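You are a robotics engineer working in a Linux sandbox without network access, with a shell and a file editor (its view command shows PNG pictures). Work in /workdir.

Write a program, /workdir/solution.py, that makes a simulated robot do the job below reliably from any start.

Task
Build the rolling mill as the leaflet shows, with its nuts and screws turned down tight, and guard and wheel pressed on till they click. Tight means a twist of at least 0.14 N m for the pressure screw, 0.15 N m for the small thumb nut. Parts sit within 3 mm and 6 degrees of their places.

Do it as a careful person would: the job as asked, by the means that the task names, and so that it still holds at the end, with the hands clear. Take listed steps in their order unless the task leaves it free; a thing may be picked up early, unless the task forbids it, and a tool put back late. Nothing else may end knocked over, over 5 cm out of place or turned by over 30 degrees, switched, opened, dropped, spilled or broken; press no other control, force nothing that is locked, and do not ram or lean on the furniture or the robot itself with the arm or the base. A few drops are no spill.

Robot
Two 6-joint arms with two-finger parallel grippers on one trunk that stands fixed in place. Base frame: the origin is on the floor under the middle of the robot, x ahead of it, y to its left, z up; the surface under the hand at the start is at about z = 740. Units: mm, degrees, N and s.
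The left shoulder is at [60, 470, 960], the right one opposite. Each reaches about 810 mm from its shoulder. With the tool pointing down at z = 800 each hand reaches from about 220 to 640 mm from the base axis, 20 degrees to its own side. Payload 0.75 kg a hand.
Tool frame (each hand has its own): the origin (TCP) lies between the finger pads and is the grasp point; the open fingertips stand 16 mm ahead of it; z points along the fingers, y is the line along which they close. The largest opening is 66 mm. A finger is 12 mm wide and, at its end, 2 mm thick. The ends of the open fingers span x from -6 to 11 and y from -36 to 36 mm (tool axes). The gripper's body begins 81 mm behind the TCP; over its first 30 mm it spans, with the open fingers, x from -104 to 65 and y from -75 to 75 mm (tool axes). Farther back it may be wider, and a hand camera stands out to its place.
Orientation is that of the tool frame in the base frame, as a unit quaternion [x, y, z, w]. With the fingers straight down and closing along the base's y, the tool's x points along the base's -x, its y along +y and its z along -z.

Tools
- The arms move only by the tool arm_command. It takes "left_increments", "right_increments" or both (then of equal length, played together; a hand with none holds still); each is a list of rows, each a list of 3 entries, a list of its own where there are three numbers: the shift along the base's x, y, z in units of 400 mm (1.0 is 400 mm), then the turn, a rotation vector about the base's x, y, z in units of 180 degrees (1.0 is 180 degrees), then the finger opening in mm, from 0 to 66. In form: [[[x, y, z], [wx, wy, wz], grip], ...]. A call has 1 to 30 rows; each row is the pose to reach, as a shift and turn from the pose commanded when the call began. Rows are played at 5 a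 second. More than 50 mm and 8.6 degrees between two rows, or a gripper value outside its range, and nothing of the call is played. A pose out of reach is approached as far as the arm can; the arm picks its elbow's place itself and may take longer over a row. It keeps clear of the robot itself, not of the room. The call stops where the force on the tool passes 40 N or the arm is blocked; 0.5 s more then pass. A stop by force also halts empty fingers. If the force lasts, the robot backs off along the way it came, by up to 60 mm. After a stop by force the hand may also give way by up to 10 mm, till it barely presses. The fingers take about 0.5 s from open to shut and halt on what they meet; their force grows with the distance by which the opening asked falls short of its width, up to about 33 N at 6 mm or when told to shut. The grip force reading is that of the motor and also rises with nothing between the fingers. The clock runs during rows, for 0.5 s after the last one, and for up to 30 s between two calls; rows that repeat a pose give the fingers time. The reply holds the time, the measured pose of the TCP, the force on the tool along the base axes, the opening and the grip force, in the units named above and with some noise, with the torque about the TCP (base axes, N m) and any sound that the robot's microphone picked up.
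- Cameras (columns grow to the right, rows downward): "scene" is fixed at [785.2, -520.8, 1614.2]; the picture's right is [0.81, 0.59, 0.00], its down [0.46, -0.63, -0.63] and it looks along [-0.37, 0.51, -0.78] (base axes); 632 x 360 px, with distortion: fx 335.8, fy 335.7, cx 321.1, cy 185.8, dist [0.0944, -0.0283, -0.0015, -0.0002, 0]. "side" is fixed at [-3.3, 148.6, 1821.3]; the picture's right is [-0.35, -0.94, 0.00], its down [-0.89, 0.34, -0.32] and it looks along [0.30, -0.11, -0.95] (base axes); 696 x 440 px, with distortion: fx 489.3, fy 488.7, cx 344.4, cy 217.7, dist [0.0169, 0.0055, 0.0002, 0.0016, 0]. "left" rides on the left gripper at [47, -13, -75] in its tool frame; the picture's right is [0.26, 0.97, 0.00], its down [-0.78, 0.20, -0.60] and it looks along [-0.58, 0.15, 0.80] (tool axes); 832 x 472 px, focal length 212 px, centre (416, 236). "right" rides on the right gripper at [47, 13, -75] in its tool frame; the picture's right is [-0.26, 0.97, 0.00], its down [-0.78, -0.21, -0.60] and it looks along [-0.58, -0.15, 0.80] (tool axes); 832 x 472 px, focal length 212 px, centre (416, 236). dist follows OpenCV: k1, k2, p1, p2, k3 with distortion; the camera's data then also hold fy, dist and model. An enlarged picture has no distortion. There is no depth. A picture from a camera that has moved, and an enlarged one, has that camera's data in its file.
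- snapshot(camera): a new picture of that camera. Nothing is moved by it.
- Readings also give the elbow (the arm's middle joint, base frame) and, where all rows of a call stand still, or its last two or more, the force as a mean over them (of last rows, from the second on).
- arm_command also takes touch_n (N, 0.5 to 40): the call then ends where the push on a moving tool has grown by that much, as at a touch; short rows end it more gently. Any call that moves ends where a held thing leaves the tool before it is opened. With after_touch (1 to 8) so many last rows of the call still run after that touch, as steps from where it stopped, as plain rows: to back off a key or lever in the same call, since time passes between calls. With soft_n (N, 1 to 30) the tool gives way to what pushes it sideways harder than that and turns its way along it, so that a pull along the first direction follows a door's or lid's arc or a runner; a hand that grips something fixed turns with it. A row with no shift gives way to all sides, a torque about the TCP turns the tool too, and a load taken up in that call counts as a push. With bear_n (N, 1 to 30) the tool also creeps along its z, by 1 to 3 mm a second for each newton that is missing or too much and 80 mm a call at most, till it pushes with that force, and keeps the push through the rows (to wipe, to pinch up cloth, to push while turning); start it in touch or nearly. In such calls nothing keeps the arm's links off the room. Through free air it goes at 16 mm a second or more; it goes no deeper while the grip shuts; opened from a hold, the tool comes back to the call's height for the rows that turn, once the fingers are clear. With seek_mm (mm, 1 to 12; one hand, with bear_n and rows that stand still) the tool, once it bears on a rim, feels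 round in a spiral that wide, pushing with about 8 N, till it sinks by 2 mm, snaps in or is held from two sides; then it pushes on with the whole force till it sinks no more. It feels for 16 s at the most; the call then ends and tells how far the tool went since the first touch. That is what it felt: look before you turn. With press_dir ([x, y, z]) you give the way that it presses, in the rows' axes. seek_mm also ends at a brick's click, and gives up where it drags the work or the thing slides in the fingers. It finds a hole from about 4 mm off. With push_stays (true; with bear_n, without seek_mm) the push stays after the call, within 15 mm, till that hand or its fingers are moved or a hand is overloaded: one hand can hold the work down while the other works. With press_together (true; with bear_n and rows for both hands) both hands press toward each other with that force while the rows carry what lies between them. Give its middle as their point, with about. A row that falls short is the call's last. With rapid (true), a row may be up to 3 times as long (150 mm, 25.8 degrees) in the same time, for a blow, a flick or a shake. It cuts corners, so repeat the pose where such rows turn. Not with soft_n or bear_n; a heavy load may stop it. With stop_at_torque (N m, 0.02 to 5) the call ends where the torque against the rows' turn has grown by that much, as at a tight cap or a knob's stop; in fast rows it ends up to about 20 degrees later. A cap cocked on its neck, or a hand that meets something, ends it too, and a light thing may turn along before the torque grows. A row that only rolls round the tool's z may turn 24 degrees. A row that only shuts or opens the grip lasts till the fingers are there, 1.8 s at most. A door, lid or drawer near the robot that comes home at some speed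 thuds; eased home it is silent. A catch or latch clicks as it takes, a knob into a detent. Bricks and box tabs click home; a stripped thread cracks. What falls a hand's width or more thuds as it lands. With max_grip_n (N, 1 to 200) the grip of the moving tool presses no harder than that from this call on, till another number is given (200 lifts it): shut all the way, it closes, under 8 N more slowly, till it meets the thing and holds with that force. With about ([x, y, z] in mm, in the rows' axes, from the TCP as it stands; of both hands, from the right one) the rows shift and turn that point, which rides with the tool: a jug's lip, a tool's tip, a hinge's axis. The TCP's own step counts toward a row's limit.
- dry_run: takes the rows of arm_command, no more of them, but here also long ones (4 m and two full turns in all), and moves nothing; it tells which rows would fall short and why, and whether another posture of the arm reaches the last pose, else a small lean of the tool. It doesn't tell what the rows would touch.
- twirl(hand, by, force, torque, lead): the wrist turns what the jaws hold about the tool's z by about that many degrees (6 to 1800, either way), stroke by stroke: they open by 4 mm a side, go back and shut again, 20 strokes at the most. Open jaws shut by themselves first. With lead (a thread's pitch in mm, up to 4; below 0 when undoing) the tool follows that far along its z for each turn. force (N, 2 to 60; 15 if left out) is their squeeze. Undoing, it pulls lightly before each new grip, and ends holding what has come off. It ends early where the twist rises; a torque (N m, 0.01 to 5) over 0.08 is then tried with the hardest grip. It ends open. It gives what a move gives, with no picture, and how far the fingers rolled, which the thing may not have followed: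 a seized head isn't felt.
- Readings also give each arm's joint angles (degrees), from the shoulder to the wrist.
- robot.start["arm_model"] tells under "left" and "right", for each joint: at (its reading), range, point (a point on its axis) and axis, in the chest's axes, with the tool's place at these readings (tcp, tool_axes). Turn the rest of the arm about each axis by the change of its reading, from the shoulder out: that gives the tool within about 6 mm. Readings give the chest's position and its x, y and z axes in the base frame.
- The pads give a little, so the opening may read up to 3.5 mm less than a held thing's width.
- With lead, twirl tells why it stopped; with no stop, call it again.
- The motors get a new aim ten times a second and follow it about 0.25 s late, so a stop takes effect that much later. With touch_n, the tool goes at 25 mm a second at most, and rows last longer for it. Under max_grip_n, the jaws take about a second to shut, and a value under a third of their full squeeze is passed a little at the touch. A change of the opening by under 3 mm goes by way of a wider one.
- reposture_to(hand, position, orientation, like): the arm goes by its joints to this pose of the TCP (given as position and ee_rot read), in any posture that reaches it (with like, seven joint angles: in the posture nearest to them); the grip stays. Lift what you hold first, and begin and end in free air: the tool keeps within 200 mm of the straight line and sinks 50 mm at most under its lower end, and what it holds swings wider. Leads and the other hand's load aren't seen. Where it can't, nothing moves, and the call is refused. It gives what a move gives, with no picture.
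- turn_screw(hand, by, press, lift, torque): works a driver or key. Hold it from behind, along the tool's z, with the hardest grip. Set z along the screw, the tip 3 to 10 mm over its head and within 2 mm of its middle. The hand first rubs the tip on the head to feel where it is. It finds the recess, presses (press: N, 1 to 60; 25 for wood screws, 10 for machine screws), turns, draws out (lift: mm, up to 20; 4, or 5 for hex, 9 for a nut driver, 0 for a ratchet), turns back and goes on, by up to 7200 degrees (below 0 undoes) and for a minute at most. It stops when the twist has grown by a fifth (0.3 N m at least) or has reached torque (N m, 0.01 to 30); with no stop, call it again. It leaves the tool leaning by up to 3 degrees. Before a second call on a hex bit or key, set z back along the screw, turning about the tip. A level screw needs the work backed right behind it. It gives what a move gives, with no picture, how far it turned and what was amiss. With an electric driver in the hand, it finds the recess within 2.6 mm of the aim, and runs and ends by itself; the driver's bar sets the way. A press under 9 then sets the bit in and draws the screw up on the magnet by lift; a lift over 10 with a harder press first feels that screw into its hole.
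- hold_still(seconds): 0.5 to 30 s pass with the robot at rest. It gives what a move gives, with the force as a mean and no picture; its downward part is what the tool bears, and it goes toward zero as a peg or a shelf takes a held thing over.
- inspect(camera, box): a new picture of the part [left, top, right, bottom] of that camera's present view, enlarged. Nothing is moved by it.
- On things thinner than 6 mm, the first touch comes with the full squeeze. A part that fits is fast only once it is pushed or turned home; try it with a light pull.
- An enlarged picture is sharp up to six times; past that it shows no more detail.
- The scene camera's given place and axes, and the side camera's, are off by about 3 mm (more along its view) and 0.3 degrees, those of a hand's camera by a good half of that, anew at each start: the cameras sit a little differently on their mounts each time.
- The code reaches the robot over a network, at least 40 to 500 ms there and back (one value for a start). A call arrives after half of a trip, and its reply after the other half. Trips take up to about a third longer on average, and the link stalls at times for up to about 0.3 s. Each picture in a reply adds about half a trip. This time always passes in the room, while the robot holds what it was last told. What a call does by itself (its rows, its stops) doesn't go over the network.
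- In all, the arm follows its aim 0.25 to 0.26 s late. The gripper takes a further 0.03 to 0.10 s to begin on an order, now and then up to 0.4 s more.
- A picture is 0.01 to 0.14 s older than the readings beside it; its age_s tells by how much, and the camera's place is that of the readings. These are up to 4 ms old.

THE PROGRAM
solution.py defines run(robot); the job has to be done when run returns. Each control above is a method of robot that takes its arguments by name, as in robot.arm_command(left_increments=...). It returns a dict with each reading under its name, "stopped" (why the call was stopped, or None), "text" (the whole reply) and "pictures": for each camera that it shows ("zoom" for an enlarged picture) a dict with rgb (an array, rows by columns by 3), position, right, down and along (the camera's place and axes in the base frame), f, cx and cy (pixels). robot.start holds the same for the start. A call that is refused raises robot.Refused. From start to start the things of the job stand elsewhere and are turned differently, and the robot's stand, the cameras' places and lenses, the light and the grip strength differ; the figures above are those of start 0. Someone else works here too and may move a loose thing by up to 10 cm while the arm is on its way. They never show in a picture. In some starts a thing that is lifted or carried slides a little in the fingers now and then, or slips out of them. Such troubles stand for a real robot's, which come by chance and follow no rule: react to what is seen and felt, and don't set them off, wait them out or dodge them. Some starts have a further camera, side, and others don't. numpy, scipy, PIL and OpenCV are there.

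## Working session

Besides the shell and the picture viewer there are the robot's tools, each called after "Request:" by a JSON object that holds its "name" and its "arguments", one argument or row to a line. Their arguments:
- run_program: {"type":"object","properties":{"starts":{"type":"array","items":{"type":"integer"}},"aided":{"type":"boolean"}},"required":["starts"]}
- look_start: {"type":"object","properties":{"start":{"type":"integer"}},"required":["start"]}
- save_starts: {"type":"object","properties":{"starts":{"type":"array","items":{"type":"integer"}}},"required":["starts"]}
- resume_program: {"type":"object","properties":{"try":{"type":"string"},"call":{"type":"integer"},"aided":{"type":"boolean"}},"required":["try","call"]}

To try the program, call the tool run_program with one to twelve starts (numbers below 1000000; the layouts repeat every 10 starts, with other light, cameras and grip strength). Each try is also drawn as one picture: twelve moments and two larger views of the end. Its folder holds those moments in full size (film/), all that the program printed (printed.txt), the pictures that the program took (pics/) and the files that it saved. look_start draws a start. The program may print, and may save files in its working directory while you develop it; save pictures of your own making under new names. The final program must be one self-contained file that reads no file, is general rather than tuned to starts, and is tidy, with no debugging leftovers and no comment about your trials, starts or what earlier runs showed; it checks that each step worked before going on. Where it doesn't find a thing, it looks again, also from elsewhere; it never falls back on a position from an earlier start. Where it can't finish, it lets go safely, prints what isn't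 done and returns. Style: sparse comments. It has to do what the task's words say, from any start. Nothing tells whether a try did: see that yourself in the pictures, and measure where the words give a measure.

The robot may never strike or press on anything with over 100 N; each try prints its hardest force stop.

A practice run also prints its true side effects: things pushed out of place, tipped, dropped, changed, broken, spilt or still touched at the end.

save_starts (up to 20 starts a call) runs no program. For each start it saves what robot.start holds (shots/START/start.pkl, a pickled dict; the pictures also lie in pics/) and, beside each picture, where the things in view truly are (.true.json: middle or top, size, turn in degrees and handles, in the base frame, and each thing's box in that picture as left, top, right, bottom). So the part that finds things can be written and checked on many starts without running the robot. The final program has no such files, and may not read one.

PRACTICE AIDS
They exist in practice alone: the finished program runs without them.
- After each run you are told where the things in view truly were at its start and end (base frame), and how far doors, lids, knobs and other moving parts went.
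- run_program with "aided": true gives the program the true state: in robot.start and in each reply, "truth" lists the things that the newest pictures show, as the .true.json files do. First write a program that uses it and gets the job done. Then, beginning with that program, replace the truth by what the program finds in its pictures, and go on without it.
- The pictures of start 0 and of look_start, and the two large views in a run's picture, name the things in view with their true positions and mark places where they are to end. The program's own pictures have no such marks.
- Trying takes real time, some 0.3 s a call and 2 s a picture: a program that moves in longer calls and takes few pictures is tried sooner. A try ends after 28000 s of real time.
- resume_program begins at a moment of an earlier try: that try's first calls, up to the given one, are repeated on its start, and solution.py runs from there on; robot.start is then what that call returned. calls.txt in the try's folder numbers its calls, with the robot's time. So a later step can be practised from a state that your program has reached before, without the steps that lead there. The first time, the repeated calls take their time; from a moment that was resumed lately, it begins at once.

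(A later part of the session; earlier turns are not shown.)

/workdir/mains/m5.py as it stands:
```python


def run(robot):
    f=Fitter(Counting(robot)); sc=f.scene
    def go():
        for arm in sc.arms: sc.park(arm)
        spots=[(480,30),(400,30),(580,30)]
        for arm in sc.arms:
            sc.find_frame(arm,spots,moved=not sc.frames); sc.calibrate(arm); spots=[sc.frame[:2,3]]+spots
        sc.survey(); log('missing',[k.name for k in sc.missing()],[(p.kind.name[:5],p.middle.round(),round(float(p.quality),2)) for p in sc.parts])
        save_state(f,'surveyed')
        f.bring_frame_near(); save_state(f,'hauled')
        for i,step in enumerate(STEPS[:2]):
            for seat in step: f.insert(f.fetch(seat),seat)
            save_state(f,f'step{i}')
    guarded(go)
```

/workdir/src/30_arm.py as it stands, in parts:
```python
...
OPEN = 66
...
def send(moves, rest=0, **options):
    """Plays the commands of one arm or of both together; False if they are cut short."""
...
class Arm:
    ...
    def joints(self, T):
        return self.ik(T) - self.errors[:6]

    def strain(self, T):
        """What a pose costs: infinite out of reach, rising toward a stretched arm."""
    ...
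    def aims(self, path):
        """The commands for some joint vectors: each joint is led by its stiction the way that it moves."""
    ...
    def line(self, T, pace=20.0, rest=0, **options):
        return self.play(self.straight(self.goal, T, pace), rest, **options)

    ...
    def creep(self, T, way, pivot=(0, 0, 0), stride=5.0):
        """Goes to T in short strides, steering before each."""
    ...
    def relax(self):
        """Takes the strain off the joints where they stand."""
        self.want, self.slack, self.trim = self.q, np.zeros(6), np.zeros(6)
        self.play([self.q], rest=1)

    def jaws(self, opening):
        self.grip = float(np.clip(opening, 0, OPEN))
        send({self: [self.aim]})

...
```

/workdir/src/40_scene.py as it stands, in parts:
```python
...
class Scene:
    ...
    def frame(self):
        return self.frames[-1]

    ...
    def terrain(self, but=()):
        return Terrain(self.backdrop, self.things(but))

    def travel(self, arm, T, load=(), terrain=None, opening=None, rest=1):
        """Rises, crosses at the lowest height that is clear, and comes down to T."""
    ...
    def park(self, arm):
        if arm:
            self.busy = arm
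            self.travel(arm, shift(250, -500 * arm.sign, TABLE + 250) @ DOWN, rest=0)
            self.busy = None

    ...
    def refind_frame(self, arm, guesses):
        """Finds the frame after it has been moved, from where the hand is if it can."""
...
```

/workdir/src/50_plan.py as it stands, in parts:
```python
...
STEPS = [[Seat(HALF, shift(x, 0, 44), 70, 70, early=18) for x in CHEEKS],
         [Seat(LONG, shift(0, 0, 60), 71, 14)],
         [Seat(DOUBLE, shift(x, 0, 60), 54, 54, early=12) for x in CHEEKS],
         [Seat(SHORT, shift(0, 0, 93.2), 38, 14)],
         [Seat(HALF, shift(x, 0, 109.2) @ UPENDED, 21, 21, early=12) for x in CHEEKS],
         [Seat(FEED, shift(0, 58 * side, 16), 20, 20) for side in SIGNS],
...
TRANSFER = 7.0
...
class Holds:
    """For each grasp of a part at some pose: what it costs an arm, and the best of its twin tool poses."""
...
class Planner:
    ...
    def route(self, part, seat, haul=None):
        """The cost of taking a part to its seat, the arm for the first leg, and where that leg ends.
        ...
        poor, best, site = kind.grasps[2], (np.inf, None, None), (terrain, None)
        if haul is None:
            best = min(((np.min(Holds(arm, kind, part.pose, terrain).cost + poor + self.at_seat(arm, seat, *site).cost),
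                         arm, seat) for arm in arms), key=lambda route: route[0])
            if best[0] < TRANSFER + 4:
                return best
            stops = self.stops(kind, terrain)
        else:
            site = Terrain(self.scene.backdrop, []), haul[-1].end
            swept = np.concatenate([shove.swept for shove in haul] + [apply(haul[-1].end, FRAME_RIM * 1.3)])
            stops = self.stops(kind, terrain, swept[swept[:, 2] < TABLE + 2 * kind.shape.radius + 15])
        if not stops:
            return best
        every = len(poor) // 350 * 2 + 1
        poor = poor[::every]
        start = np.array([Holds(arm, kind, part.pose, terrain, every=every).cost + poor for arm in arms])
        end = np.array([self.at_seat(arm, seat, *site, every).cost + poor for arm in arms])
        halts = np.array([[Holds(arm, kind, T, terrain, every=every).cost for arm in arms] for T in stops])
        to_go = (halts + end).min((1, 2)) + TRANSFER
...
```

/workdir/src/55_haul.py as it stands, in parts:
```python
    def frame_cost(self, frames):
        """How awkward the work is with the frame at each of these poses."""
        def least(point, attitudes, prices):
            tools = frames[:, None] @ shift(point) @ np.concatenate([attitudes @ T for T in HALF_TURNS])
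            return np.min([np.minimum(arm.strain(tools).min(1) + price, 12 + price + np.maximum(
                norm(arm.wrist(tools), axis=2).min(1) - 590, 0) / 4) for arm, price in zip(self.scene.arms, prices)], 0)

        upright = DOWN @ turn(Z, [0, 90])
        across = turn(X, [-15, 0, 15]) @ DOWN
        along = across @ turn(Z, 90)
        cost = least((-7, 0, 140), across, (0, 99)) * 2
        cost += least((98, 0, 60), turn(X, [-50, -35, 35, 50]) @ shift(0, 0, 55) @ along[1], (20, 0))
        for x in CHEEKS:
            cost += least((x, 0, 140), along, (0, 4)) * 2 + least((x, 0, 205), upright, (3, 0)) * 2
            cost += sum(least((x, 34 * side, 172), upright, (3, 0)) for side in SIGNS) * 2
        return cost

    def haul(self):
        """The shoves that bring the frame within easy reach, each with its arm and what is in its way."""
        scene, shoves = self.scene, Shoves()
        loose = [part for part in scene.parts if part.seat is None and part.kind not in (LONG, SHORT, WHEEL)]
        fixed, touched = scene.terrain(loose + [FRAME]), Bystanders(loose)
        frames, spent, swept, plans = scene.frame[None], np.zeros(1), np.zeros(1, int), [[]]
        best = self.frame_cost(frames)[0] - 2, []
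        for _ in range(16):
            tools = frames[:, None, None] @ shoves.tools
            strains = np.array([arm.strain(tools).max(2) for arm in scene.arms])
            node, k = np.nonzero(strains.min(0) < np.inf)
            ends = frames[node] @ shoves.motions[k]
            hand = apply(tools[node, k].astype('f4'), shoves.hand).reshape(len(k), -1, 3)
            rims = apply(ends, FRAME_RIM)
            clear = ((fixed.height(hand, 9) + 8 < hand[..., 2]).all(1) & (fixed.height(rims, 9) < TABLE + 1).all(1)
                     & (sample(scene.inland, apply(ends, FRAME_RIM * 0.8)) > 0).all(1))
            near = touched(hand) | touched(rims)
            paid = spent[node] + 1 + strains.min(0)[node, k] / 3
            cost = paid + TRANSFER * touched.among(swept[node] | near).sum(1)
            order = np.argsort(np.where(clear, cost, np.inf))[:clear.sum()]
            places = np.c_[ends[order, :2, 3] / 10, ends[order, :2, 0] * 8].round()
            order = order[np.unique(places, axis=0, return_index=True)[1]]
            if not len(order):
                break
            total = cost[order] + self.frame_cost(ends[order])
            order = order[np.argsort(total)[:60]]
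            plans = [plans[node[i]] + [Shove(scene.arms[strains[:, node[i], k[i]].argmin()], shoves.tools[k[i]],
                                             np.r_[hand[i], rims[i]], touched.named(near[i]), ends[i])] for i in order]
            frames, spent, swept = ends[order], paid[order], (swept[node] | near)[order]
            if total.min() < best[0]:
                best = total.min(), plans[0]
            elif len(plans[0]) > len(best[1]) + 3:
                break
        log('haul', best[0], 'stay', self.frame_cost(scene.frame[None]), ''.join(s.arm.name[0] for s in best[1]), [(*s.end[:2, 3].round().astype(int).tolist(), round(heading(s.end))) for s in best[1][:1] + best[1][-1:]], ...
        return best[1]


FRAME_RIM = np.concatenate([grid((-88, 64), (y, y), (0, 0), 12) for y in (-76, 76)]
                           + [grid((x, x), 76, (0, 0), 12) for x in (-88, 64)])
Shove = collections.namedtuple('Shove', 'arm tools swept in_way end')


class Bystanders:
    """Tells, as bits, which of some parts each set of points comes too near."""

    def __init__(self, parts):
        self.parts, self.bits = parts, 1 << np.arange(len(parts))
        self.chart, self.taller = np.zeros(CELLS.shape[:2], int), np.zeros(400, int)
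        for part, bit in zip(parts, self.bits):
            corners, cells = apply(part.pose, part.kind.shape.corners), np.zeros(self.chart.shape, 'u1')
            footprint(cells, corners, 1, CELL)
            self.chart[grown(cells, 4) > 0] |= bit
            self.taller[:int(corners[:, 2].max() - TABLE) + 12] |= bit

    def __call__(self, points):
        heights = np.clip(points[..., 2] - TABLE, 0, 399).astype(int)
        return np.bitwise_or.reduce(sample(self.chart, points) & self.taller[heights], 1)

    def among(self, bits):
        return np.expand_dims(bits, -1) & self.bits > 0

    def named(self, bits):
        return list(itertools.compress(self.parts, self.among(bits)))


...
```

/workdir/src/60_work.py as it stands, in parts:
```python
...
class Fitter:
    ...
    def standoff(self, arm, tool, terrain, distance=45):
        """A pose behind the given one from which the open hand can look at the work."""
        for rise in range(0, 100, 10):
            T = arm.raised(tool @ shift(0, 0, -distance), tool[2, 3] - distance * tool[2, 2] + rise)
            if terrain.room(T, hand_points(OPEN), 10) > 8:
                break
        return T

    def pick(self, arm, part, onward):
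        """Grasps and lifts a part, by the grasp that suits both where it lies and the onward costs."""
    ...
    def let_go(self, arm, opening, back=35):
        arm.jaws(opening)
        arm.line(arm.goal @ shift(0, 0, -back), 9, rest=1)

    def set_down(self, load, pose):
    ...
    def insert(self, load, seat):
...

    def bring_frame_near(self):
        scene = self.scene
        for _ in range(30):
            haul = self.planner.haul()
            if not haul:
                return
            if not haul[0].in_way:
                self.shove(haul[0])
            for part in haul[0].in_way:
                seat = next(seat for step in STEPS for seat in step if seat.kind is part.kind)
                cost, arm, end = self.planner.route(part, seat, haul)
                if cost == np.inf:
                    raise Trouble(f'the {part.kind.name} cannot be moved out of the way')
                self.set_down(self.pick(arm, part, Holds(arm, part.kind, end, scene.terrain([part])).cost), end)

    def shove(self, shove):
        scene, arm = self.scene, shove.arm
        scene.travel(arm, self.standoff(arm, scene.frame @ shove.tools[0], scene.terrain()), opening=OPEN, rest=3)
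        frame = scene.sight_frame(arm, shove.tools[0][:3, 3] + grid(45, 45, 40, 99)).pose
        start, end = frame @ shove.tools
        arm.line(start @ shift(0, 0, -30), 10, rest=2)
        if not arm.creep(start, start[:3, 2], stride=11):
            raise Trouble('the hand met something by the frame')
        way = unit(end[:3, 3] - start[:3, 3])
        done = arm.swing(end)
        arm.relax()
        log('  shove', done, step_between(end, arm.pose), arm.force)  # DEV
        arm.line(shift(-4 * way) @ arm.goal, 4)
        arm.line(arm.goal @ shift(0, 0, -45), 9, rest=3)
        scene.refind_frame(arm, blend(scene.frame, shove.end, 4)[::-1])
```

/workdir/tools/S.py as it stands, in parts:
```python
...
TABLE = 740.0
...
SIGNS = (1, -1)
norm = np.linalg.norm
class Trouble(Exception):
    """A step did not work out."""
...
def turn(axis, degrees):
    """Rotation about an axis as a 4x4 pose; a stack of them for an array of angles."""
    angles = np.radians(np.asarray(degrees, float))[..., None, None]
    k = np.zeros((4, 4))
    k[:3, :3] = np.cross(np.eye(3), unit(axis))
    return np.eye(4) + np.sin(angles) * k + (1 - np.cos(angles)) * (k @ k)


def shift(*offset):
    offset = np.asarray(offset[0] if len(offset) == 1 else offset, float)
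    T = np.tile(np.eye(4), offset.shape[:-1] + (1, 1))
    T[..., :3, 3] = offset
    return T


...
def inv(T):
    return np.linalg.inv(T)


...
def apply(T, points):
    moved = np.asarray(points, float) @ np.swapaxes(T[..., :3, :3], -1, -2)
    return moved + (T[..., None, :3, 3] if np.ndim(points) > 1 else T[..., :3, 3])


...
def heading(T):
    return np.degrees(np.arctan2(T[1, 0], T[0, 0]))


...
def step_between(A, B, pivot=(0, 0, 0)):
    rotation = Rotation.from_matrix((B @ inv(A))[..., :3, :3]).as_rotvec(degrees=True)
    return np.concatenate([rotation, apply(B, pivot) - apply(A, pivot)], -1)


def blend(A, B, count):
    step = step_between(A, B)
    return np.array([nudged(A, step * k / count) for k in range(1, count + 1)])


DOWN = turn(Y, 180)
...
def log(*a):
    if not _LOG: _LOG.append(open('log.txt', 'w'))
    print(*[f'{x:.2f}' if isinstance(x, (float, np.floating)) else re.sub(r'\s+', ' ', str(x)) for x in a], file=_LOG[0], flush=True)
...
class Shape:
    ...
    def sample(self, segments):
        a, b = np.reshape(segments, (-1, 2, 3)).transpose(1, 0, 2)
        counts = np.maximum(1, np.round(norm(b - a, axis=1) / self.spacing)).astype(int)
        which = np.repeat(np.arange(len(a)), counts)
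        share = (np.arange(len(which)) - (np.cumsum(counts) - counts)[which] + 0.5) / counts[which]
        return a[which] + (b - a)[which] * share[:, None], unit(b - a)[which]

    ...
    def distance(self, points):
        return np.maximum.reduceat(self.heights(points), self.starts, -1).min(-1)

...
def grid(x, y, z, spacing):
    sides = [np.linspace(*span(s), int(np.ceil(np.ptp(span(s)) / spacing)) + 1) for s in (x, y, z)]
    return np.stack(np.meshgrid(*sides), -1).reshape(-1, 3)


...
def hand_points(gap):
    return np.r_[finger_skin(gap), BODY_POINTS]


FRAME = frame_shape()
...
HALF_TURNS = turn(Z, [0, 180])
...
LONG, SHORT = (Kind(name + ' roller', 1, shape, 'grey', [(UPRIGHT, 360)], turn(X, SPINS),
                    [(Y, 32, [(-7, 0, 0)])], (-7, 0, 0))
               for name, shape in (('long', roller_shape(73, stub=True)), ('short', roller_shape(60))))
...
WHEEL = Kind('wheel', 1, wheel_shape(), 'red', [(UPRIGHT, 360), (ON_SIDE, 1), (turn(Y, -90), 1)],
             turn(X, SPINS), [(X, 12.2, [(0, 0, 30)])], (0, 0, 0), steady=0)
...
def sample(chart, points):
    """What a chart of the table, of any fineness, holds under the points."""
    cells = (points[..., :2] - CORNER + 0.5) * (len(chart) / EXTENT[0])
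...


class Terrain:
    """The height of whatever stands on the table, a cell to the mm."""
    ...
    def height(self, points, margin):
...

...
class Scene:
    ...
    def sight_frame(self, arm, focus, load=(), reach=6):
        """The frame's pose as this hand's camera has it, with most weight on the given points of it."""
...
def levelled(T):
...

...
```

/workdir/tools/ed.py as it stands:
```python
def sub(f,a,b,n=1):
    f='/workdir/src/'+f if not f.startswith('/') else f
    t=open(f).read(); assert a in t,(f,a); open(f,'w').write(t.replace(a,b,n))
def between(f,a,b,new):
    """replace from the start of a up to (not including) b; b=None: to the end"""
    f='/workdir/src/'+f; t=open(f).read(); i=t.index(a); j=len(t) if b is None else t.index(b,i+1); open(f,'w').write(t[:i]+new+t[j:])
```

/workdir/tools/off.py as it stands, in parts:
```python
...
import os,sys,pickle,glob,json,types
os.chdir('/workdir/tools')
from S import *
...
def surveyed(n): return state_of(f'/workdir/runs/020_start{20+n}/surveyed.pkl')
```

```bash
cd /workdir; cat > /tmp/e2.py <<'EOF'
import sys; sys.path.insert(0,'/workdir/tools')
from ed import *
sub('55_haul.py',"across = turn(X, [-15, 0, 15]) @ DOWN\n        along = across @ turn(Z, 90)\n        cost = least((-7, 0, 140), across, (0, 99)) * 2",
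 "along = turn(X, [-15, 0, 15]) @ DOWN @ turn(Z, 90)\n        cost = least((-7, 0, 130), turn(X, [-30, -15, 0, 15, 30]) @ DOWN, (0, 99)) * 2")
between('55_haul.py','    def haul(self):','class Bystanders:','''    def haul(self):
        """The move of the frame that makes the work easiest, or None if it stands well enough."""
        scene, (grips, apart) = self.scene, frame_grips()
        loose = [part for part in scene.parts if part.seat is None and part.kind not in (LONG, SHORT, WHEEL)]
        fixed, touched = scene.terrain(loose + [FRAME]), Bystanders(loose)
        start = np.r_[scene.frame[:2, 3], heading(scene.frame)]
        moves = np.mgrid[300:561:13, -130:131:13, -45:46:15].reshape(3, -1).T - start * (1, 1, 0)
        x, y, yaw = (start + moves * np.linspace(0, 1, 7)[:, None, None]).T
        paths = shift(np.dstack([x, y, np.full(x.shape, TABLE)])) @ turn(Z, yaw)
        rims = apply(paths[:, 1:].astype('f4'), FRAME_RIM).reshape(len(paths), -1, 3)
        clear = ((fixed.height(rims, 9) < TABLE + 1).all(1)
                 & (sample(scene.inland, apply(paths[:, -1], FRAME_RIM * 0.8)) > 0).all(1))
        paths, rims, grazed = paths[clear], rims[clear], touched(rims[clear])
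        effort = self.frame_cost(paths[:, -1]) + norm(moves[clear] / (60, 60, 20), axis=1)
        bound, hand = effort + TRANSFER * touched.count(grazed), hand_points(44)[::3].astype('f4')
        best = self.frame_cost(scene.frame[None])[0] - 5, None
        for k in np.argsort(bound)[:400]:
            if bound[k] > best[0]:
                break
            tools = paths[k] @ grips[:, None]
            hands = apply(tools.astype('f4'), hand).reshape(len(grips), -1, 3)
            walled = np.where((fixed.height(hands, 9) + 8 < hands[..., 2]).all(1), 0, np.inf)
            left, right = (arm.strain(tools).max(1) + walled for arm in scene.arms)
            near = touched(hands)
            near = near[:, None] | near | grazed[k]
            total = np.where(apart, left[:, None] + right + TRANSFER * touched.count(near), np.inf) + effort[k]
            pair = np.unravel_index(total.argmin(), total.shape)
            if total[pair] < best[0]:
                best = total[pair], Haul(grips[list(pair)], paths[k, -1], np.concatenate([rims[k], *hands[list(pair)]]),
                                         touched.named(near[pair]))
        log('haul', best[0], 'stay', self.frame_cost(scene.frame[None]), best[1] and (self.frame_cost(best[1].end[None]), best[1].end[:2, 3], round(heading(best[1].end)), [p.kind.name for p in best[1].in_way], best[1].grips[:, :3, 2:].round(1).transpose(0, 2, 1).tolist()))  # DEV
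        return best[1]


FRAME_RIM = np.concatenate([grid((-88, 64), (y, y), (0, 0), 12) for y in (-76, 76)]
                           + [grid((x, x), 76, (0, 0), 12) for x in (-88, 64)]).astype('f4')
Haul = collections.namedtuple('Haul', 'grips end swept in_way')


@functools.lru_cache
def frame_grips():
    """Tool poses on the frame that take a post low down from outside, and which pairs leave room for both hands."""
    grips = []
    for a, b, tilt, spin in itertools.product(SIGNS, SIGNS, (38, 50, 62), HALF_TURNS):
        post = shift(a * 45.5, b * 31, 62)
        grips += [post @ turn(Y, a * tilt) @ DOWN @ spin, post @ turn(X, -b * tilt) @ DOWN @ turn(Z, 90) @ spin]
    grips = np.array([T for T in grips if FRAME.distance(apply(T, hand_points(44))).min() > 1.5])
    hands = [KDTree(apply(T, hand_points(44)[::3])) for T in grips]
    return grips, np.array([[not a.count_neighbors(b, 48) for a in hands] for b in hands])


''')
between('55_haul.py','    def among(self, bits):',None,'''    def count(self, bits):
        return (np.expand_dims(bits, -1) & self.bits > 0).sum(-1)

    def named(self, bits):
        return list(itertools.compress(self.parts, bits & self.bits))
''')
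sub('50_plan.py',"""            site = Terrain(self.scene.backdrop, []), haul[-1].end
            swept = np.concatenate([shove.swept for shove in haul] + [apply(haul[-1].end, FRAME_RIM * 1.3)])
""","""            site = Terrain(self.scene.backdrop, []), haul.end
            swept = np.r_[haul.swept, apply(haul.end, FRAME_RIM * 1.3)]
""")
between('60_work.py','    def bring_frame_near(self):',None,'''    def bring_frame_near(self):
        scene = self.scene
        for _ in range(5):
            haul = self.planner.haul()
            if haul is None:
                return
            for part in haul.in_way:
                seat = next(seat for step in STEPS for seat in step if seat.kind is part.kind)
                cost, arm, end = self.planner.route(part, seat, haul)
                if cost == np.inf:
                    raise Trouble(f'the {part.kind.name} cannot be moved out of the way')
                self.set_down(self.pick(arm, part, Holds(arm, part.kind, end, scene.terrain([part])).cost), end)
            self.haul(haul)

    def haul(self, haul):
        """Both hands take a post and slide the frame along the table: it is too heavy for one."""
        scene = self.scene
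        hands = sorted(zip(scene.arms, haul.grips), key=lambda hand: hand[0] is not scene.busy)
        for arm, grip in hands:
            scene.busy = arm
            scene.travel(arm, self.standoff(arm, scene.frame @ grip, scene.terrain()), opening=OPEN, rest=3)
            tool = scene.sight_frame(arm, grip[:3, 3] + grid(45, 45, 40, 99)).pose @ grip
            arm.grip = 44
            arm.line(tool @ shift(0, 0, -38), 10, rest=2)
            if not arm.creep(tool, tool[:3, 2], stride=11):
                raise Trouble('the hand met something by the frame')
            arm.jaws(0)
            log('  gap', arm.gap, arm.force)  # DEV
        frames = blend(scene.frame, haul.end, int(norm(step_between(scene.frame, haul.end) / [3, 3, 3, 5, 5, 5])) + 1)
        paths = {arm: arm.joints(frames @ inv(scene.frame) @ arm.goal) for arm in scene.arms}
        for chunk in np.array_split(np.arange(len(frames)), len(frames) // 5 + 1):
            done = send({arm: arm.aims(paths[arm][chunk]) for arm in scene.arms})
            log('   haul', *[(step_between(arm.goal, arm.pose), arm.force, arm.gap) for arm in scene.arms])  # DEV
            if not done:
                break
        for arm in scene.arms:
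            arm.relax()
        guess = levelled(arm.pose @ inv(haul.grips[1]))
        for arm, _ in hands:
            self.let_go(arm, 44, 45)
        scene.park(hands[0][0])
        scene.busy = arm
        arm.jaws(OPEN)
        scene.refind_frame(arm, [guess, haul.end])
''')
EOF
python3 /tmp/e2.py; python3 build.py mains/m5.py; cat > tools/hl.py <<'EOF'
from off import *
import time
np.set_printoptions(linewidth=250,suppress=True,precision=1)
t=time.time(); print(len(frame_grips()[0]),frame_grips()[1].mean(),time.time()-t)
for n in map(int,sys.argv[1:] or range(10)):
    S.log=lambda *a:None; f=surveyed(n); sc=f.scene
    for it in range(3):
        t=time.time(); S.log=lambda *a:print(n,sc.frame[:2,3],round(heading(sc.frame)),*[round(float(x),1) if isinstance(x,float) else x for x in a],end=' ')
        h=f.planner.haul(); print(f'{time.time()-t:.1f}s')
        if h is None: break
        sc.frames.append(h.end); sc.parts=[p for p in sc.parts if p not in h.in_way]
EOF
cd tools; python3 hl.py 2>&1 | sed 's/array//g' | cut -c1-260
```

```text
1937 lines
36 0.2762345679012346 0.1624751091003418
0 [455.9  89.5] 145 haul 43.7 stay [177.2] (([25.]), ([352.,  26.]), 100, ['half bearing', 'nut'], [[[0.0, 0.6, -0.8], [45.5, -31.0, 62.0]], [[0.0, -0.6, -0.8], [-45.5, 31.0, 62.0]]]) 0.1s
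0 [352.  26.] 100 haul 20.0 stay [25.] None 0.1s
1 [493.7  44.3] -90 haul 36.1 stay [305.4] (([18.4]), ([352.,  13.]), -105, ['feed table', 'pressure screw'], [[[0.8, 0.0, -0.6], [-45.5, 31.0, 62.0]], [[0.0, 0.6, -0.8], [45.5, -31.0, 62.0]]]) 0.1s
1 [352.  13.] -105 haul 13.4 stay [18.4] None 0.1s
2 [525.9  81.8] -94 haul 55.6 stay [316.3] (([19.7]), ([365.,  13.]), -109, ['feed table', 'guard', 'yoke', 'half bearing'], [[[0.9, 0.0, -0.5], [-45.5, 31.0, 62.0]], [[-0.8, 0.0, -0.6], [45.5, -31.0, 62.0]]]) 0.3s
2 [365.  13.] -109 haul 14.7 stay [19.7] None 0.1s
3 [592.9 -10.5] 90 haul 70.5 stay [690.3] (([35.4]), ([391.,   0.]), 90, ['feed table', 'pressure screw', 'double bearing', 'nut'], [[[-0.8, 0.0, -0.6], [45.5, 31.0, 62.0]], [[0.9, 0.0, -0.5], [-45.5, 31.0, 62.0]]]) 0.1s
3 [391.   0.] 90 haul 30.4 stay [35.4] None 0.1s
4 [536.2 -51. ] -88 haul 59.0 stay [457.9] (([9.6]), ([352., -78.]), -103, ['feed table', 'pressure screw', 'pressure screw', 'double bearing', 'nut', 'nut'], [[[0.0, 0.8, -0.6], [-45.5, -31.0, 62.0]], [[-0.9, 0.0, -0.5], [45.5, 31.0, 62.0]]]) 0.2s
4 [352. -78.] -103 haul 4.6 stay [9.6] None 0.1s
5 [426.5  52.2] 98 haul 31.1 stay [164.5] (([17.]), ([313.,  13.]), 98, ['half bearing'], [[[-0.9, 0.0, -0.5], [45.5, -31.0, 62.0]], [[0.9, 0.0, -0.5], [-45.5, -31.0, 62.0]]]) 0.2s
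5 [313.  13.] 98 haul 12.0 stay [17.] None 0.1s
6 [396.2 -59.1] 90 haul 14.4 stay [75.8] (([11.6]), ([339., -65.]), 90, [], [[[-0.8, 0.0, -0.6], [45.5, -31.0, 62.0]], [[0.0, -0.6, -0.8], [-45.5, 31.0, 62.0]]]) 0.1s
6 [339. -65.] 90 haul 6.6 stay [11.6] None 0.1s
7 [448.7  99.6] -93 haul 47.2 stay [99.1] (([21.5]), ([339.,  39.]), -93, ['feed table', 'double bearing', 'nut'], [[[0.8, 0.0, -0.6], [-45.5, 31.0, 62.0]], [[0.0, 0.6, -0.8], [45.5, -31.0, 62.0]]]) 0.2s
7 [339.  39.] -93 haul 16.5 stay [21.5] None 0.1s
8 [494.3  51. ] -118 haul 58.3 stay [268.4] (([22.]), ([378.,  13.]), -103, ['double bearing', 'half bearing', 'nut', 'nut'], [[[0.9, 0.0, -0.5], [-45.5, -31.0, 62.0]], [[-0.9, 0.0, -0.5], [45.5, -31.0, 62.0]]]) 0.2s
8 [378.  13.] -103 haul 17.0 stay [22.] None 0.1s
9 [547.8 110.3] 138 haul 79.4 stay [341.4] (([56.4]), ([404., 130.]), 108, ['guard', 'half bearing'], [[[-0.8, 0.0, -0.6], [45.5, -31.0, 62.0]], [[0.0, -0.8, -0.6], [-45.5, 31.0, 62.0]]]) 0.4s
9 [404. 130.] 108 haul 39.4 stay [56.4] (([36.3]), ([404., 130.]), 153, [], [[[0.0, 0.6, -0.8], [45.5, -31.0, 62.0]], [[0.0, -0.6, -0.8], [-45.5, 31.0, 62.0]]]) 0.1s
9 [404. 130.] 153 haul 31.3 stay [36.3] None 0.1s
```

```bash
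cd /workdir; tools/R 020_start25/surveyed "f.bring_frame_near(); save_state(f,'hauled')"
```

```text
1928 lines
resume call 140
```

Request:
{"name": "resume_program", "arguments": {
  "try": "020_start25",
  "call": 140
}}

```text
start 25: the program ran to its end; ended at 283 s after 56 calls; force stops 0; side effects: none; picture: runs/024_start25/film.png
truly, at the start (base frame, mm): mill frame middle [427.0, 41.0, 810.0], turned 98.0 degrees; long roller middle [459.0, 260.0, 773.0], turned 0.0 degrees; short roller middle [522.0, 274.0, 773.0], turned 0.0 degrees; half bearing middle [277.0, -68.0, 748.0], turned -101.0 degrees; double bearing middle [475.0, 407.0, 752.0], turned 64.0 degrees; half bearing middle [393.0, 330.0, 757.0], turned -90.0 degrees; feed table middle [634.0, -247.0, 773.0], turned 8.0 degrees; cheek yoke middle [310.0, -437.0, 749.0], turned -64.0 degrees; half bearing middle [406.0, 423.0, 748.0], turned -173.0 degrees; double bearing middle [562.0, 79.0, 756.0], turned -101.0 degrees; half bearing middle [321.0, 330.0, 757.0], turned -90.0 degrees; feed table middle [423.0, -287.0, 782.0], turned 162.0 degrees; cheek yoke middle [400.0, -113.0, 749.0], turned -84.0 degrees; pressure screw middle [551.0, -98.0, 770.0], turned 50.0 degrees; small thumb nut middle [685.0, -350.0, 747.0], turned 14.0 degrees; small thumb nut middle [272.0, -119.0, 747.0], turned 1.0 degrees
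truly, at the end (base frame, mm): mill frame middle [324.0, 6.0, 810.0], turned 97.0 degrees; long roller middle [459.0, 260.0, 773.0], turned 0.0 degrees; short roller middle [522.0, 274.0, 773.0], turned 0.0 degrees; half bearing middle [498.0, -533.0, 748.0], turned -91.0 degrees; double bearing middle [475.0, 407.0, 752.0], turned 64.0 degrees; half bearing middle [393.0, 330.0, 757.0], turned -90.0 degrees; feed table middle [634.0, -247.0, 773.0], turned 8.0 degrees; cheek yoke middle [310.0, -437.0, 749.0], turned -64.0 degrees; half bearing middle [406.0, 423.0, 748.0], turned -173.0 degrees; double bearing middle [562.0, 79.0, 756.0], turned -101.0 degrees; half bearing middle [321.0, 330.0, 757.0], turned -90.0 degrees; feed table middle [423.0, -287.0, 782.0], turned 162.0 degrees; cheek yoke middle [400.0, -113.0, 749.0], turned -84.0 degrees; pressure screw middle [551.0, -98.0, 770.0], turned 50.0 degrees; small thumb nut middle [685.0, -350.0, 747.0], turned 14.0 degrees; small thumb nut middle [272.0, -119.0, 747.0], turned 1.0 degrees
```

```bash
cd /workdir; W=250 tools/L 24 | sed 's/array//g' | tail -22; python3 tools/ov.py 24 2 700 f8 f9
```

```text
 examine half bearing 0.81 [0.84 0.93 0. 1. ] [ 0.11 0.9 0.15 -0.08 -0.24 -0.58]
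 frame 0.83 0.68 [-0.03 -0.11 0. -0.52 -0.15 -0.24]
 creep [ 0.07 -0.18 0.62 -0.54 -1.39 2.11] [-11.5 -8.6 5.1]
 creep [-0.21 -0.41 0.49 -0.87 -1.41 0.26] [-12.8 -10.3 5.6]
 creep [-0.05 -0.14 0.36 0.12 -0.32 1.2 ] [-12.2 -10.4 6.4]
 creep [-0.27 -0.17 0.36 -0.2 -0.04 0.26] [-12.8 -11. 7.3]
 gap 29.90 [-6.2 -7.8 6.3]
 frame 0.77 0.73 [ 0.13 0.01 -0.09 0.45 -0.23 -0.04]
 creep [ 0.25 -0.25 -0.44 -0.39 0.93 1.42] [-8.6 5.4 6.1]
 creep [ 0.27 -0.36 -0.35 0.05 0.68 0.25] [-7.8 6.1 6.3]
 creep [ 0.36 -0.48 -0.45 -0.24 0.59 0.19] [-9.2 6.1 6.6]
 creep [ 0.65 -0.32 -0.15 -0.65 0.01 -0.4 ] [-8.5 6.8 6.1]
 gap 29.90 [-10.2 8.4 7.4]
 haul (([ 0.45, -0.22, 0.6 , 4.97, 2.29, -0.17]), ([ 19.7, -11.3, -14.8]), 29.9) (([-0.22, -0.2 , -0.96, 4.58, 0.39, 0.95]), ([ 23.4, 20. , -14.7]), 29.9)
 haul (([ 0.69, -0.39, 0.96, 7.04, 3.23, 0.39]), ([ 16.6, -8.4, -13.6]), 29.9) (([-0.21, -0.19, -0.94, 6.56, 0.56, 1.53]), ([ 23.4, 17.8, -14.2]), 29.9)
 haul (([ 0.54, -0.29, 0.74, 6.57, 3.89, 0.78]), ([ 18.3, -8.7, -14.6]), 29.9) (([-0.1 , -0.21, -1.03, 6.42, 0.12, 1.92]), ([ 21.9, 18.3, -14.2]), 29.9)
 haul (([ 0.47, -0.29, 0.97, 7.87, 4.31, 1.05]), ([ 17.8, -8.6, -16.2]), 30.1) (([-0.2 , -0.24, -1.12, 7.21, -0.11, 2.3 ]), ([ 20.1, 17.2, -13.6]), 29.9)
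 haul (([ 0.59, -0.38, 1.15, 8.83, 4.32, 1.32]), ([ 17.2, -8.1, -12.8]), 30.1) (([-0.32, -0.13, -1.13, 8.3 , -0.84, 2.99]), ([ 21.1, 16.3, -15. ]), 29.9)
 haul (([ 0.46, -0.46, 1.42, 9.54, 4.65, 1.39]), ([ 16.5, -6.7, -14. ]), 30.1) (([-0.38, -0.19, -1.16, 9.3 , -1.07, 3.47]), ([ 20.7, 16.3, -14.3]), 29.9)
 refind 0.77 0.77 [0.14 0.17 0.33 1.43 4.13 0.38] [324.07 15.9 ] 97.29
haul 14.65 stay [19.65] None
SAVED hauled clock 282.90 call 196
```

View /workdir/pics/m.png

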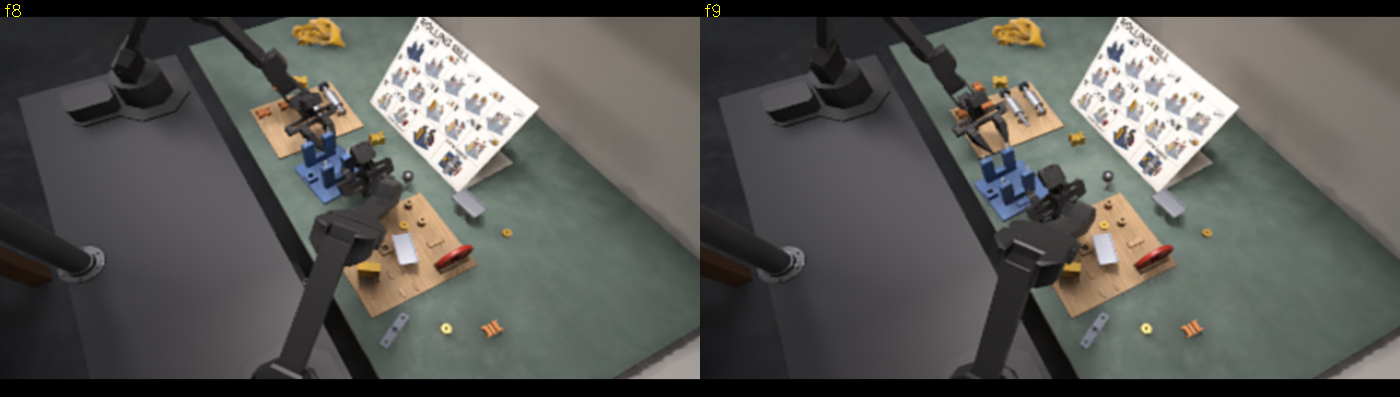

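```bash
cd /workdir; tools/R 024_start25/hauled "for i,step in enumerate(STEPS[:6]):
    for seat in step: f.insert(f.fetch(seat),seat)
    save_state(f,f'step{i}')"
```

```text
1930 lines
resume call 196
```

Request:
{"name": "resume_program", "arguments": {
  "try": "024_start25",
  "call": 196
}}

```text
start 25: the program ran to its end; ended at 612 s after 225 calls; force stops 0; side effects: none; picture: runs/025_start25/film.png
truly, at the start (base frame, mm): mill frame middle [427.0, 41.0, 810.0], turned 98.0 degrees; long roller middle [459.0, 260.0, 773.0], turned 0.0 degrees; short roller middle [522.0, 274.0, 773.0], turned 0.0 degrees; half bearing middle [277.0, -68.0, 748.0], turned -101.0 degrees; double bearing middle [475.0, 407.0, 752.0], turned 64.0 degrees; half bearing middle [393.0, 330.0, 757.0], turned -90.0 degrees; feed table middle [634.0, -247.0, 773.0], turned 8.0 degrees; cheek yoke middle [310.0, -437.0, 749.0], turned -64.0 degrees; half bearing middle [406.0, 423.0, 748.0], turned -173.0 degrees; double bearing middle [562.0, 79.0, 756.0], turned -101.0 degrees; half bearing middle [321.0, 330.0, 757.0], turned -90.0 degrees; feed table middle [423.0, -287.0, 782.0], turned 162.0 degrees; cheek yoke middle [400.0, -113.0, 749.0], turned -84.0 degrees; pressure screw middle [551.0, -98.0, 770.0], turned 50.0 degrees; small thumb nut middle [685.0, -350.0, 747.0], turned 14.0 degrees; small thumb nut middle [272.0, -119.0, 747.0], turned 1.0 degrees
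truly, at the end (base frame, mm): mill frame middle [323.0, 6.0, 810.0], turned 97.0 degrees; long roller middle [322.0, 25.0, 800.0], turned -173.0 degrees; short roller middle [323.0, 10.0, 832.0], turned -173.0 degrees; half bearing middle [327.0, -27.0, 792.0], turned -83.0 degrees; double bearing middle [327.0, -27.0, 816.0], turned -83.0 degrees; half bearing middle [374.0, 346.0, 757.0], turned -70.0 degrees; feed table middle [634.0, -247.0, 773.0], turned 8.0 degrees; cheek yoke middle [310.0, -437.0, 749.0], turned -64.0 degrees; half bearing middle [317.0, 63.0, 792.0], turned 97.0 degrees; double bearing middle [317.0, 63.0, 816.0], turned -83.0 degrees; half bearing middle [319.0, 330.0, 757.0], turned -90.0 degrees; feed table middle [423.0, -287.0, 782.0], turned 162.0 degrees; cheek yoke middle [400.0, -113.0, 749.0], turned -84.0 degrees; pressure screw middle [551.0, -98.0, 770.0], turned 50.0 degrees; small thumb nut middle [685.0, -350.0, 747.0], turned 14.0 degrees; small thumb nut middle [272.0, -119.0, 747.0], turned 1.0 degrees
^^^^^^^
  File "solution.py", line 1843, in insert
    twin, opening, early = self.hover(load, seat)
                           ~~~~~~~~~~^^^^^^^^^^^^
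  File "solution.py", line 1813, in hover
    scene.travel(arm, scene.frame @ seat.short(seat.travel + 18) @ twin @ inv(load.hold), load.points, terrain, rest=3)
    ~~~~~~~~~~~~^^^^^^^^^^^^^^^^^^^^^^^^^^^^^^^^^^^^^^^^^^^^^^^^^^^^^^^^^^^^^^^^^^^^^^^^^^^^^^^^^^^^^^^^^^^^^^^^^^^^^^^
  File "solution.py", line 1185, in travel
    raise Trouble(f'the {arm.name} arm met something on its way')
<run_path>.Trouble: the left arm met something on its way
```

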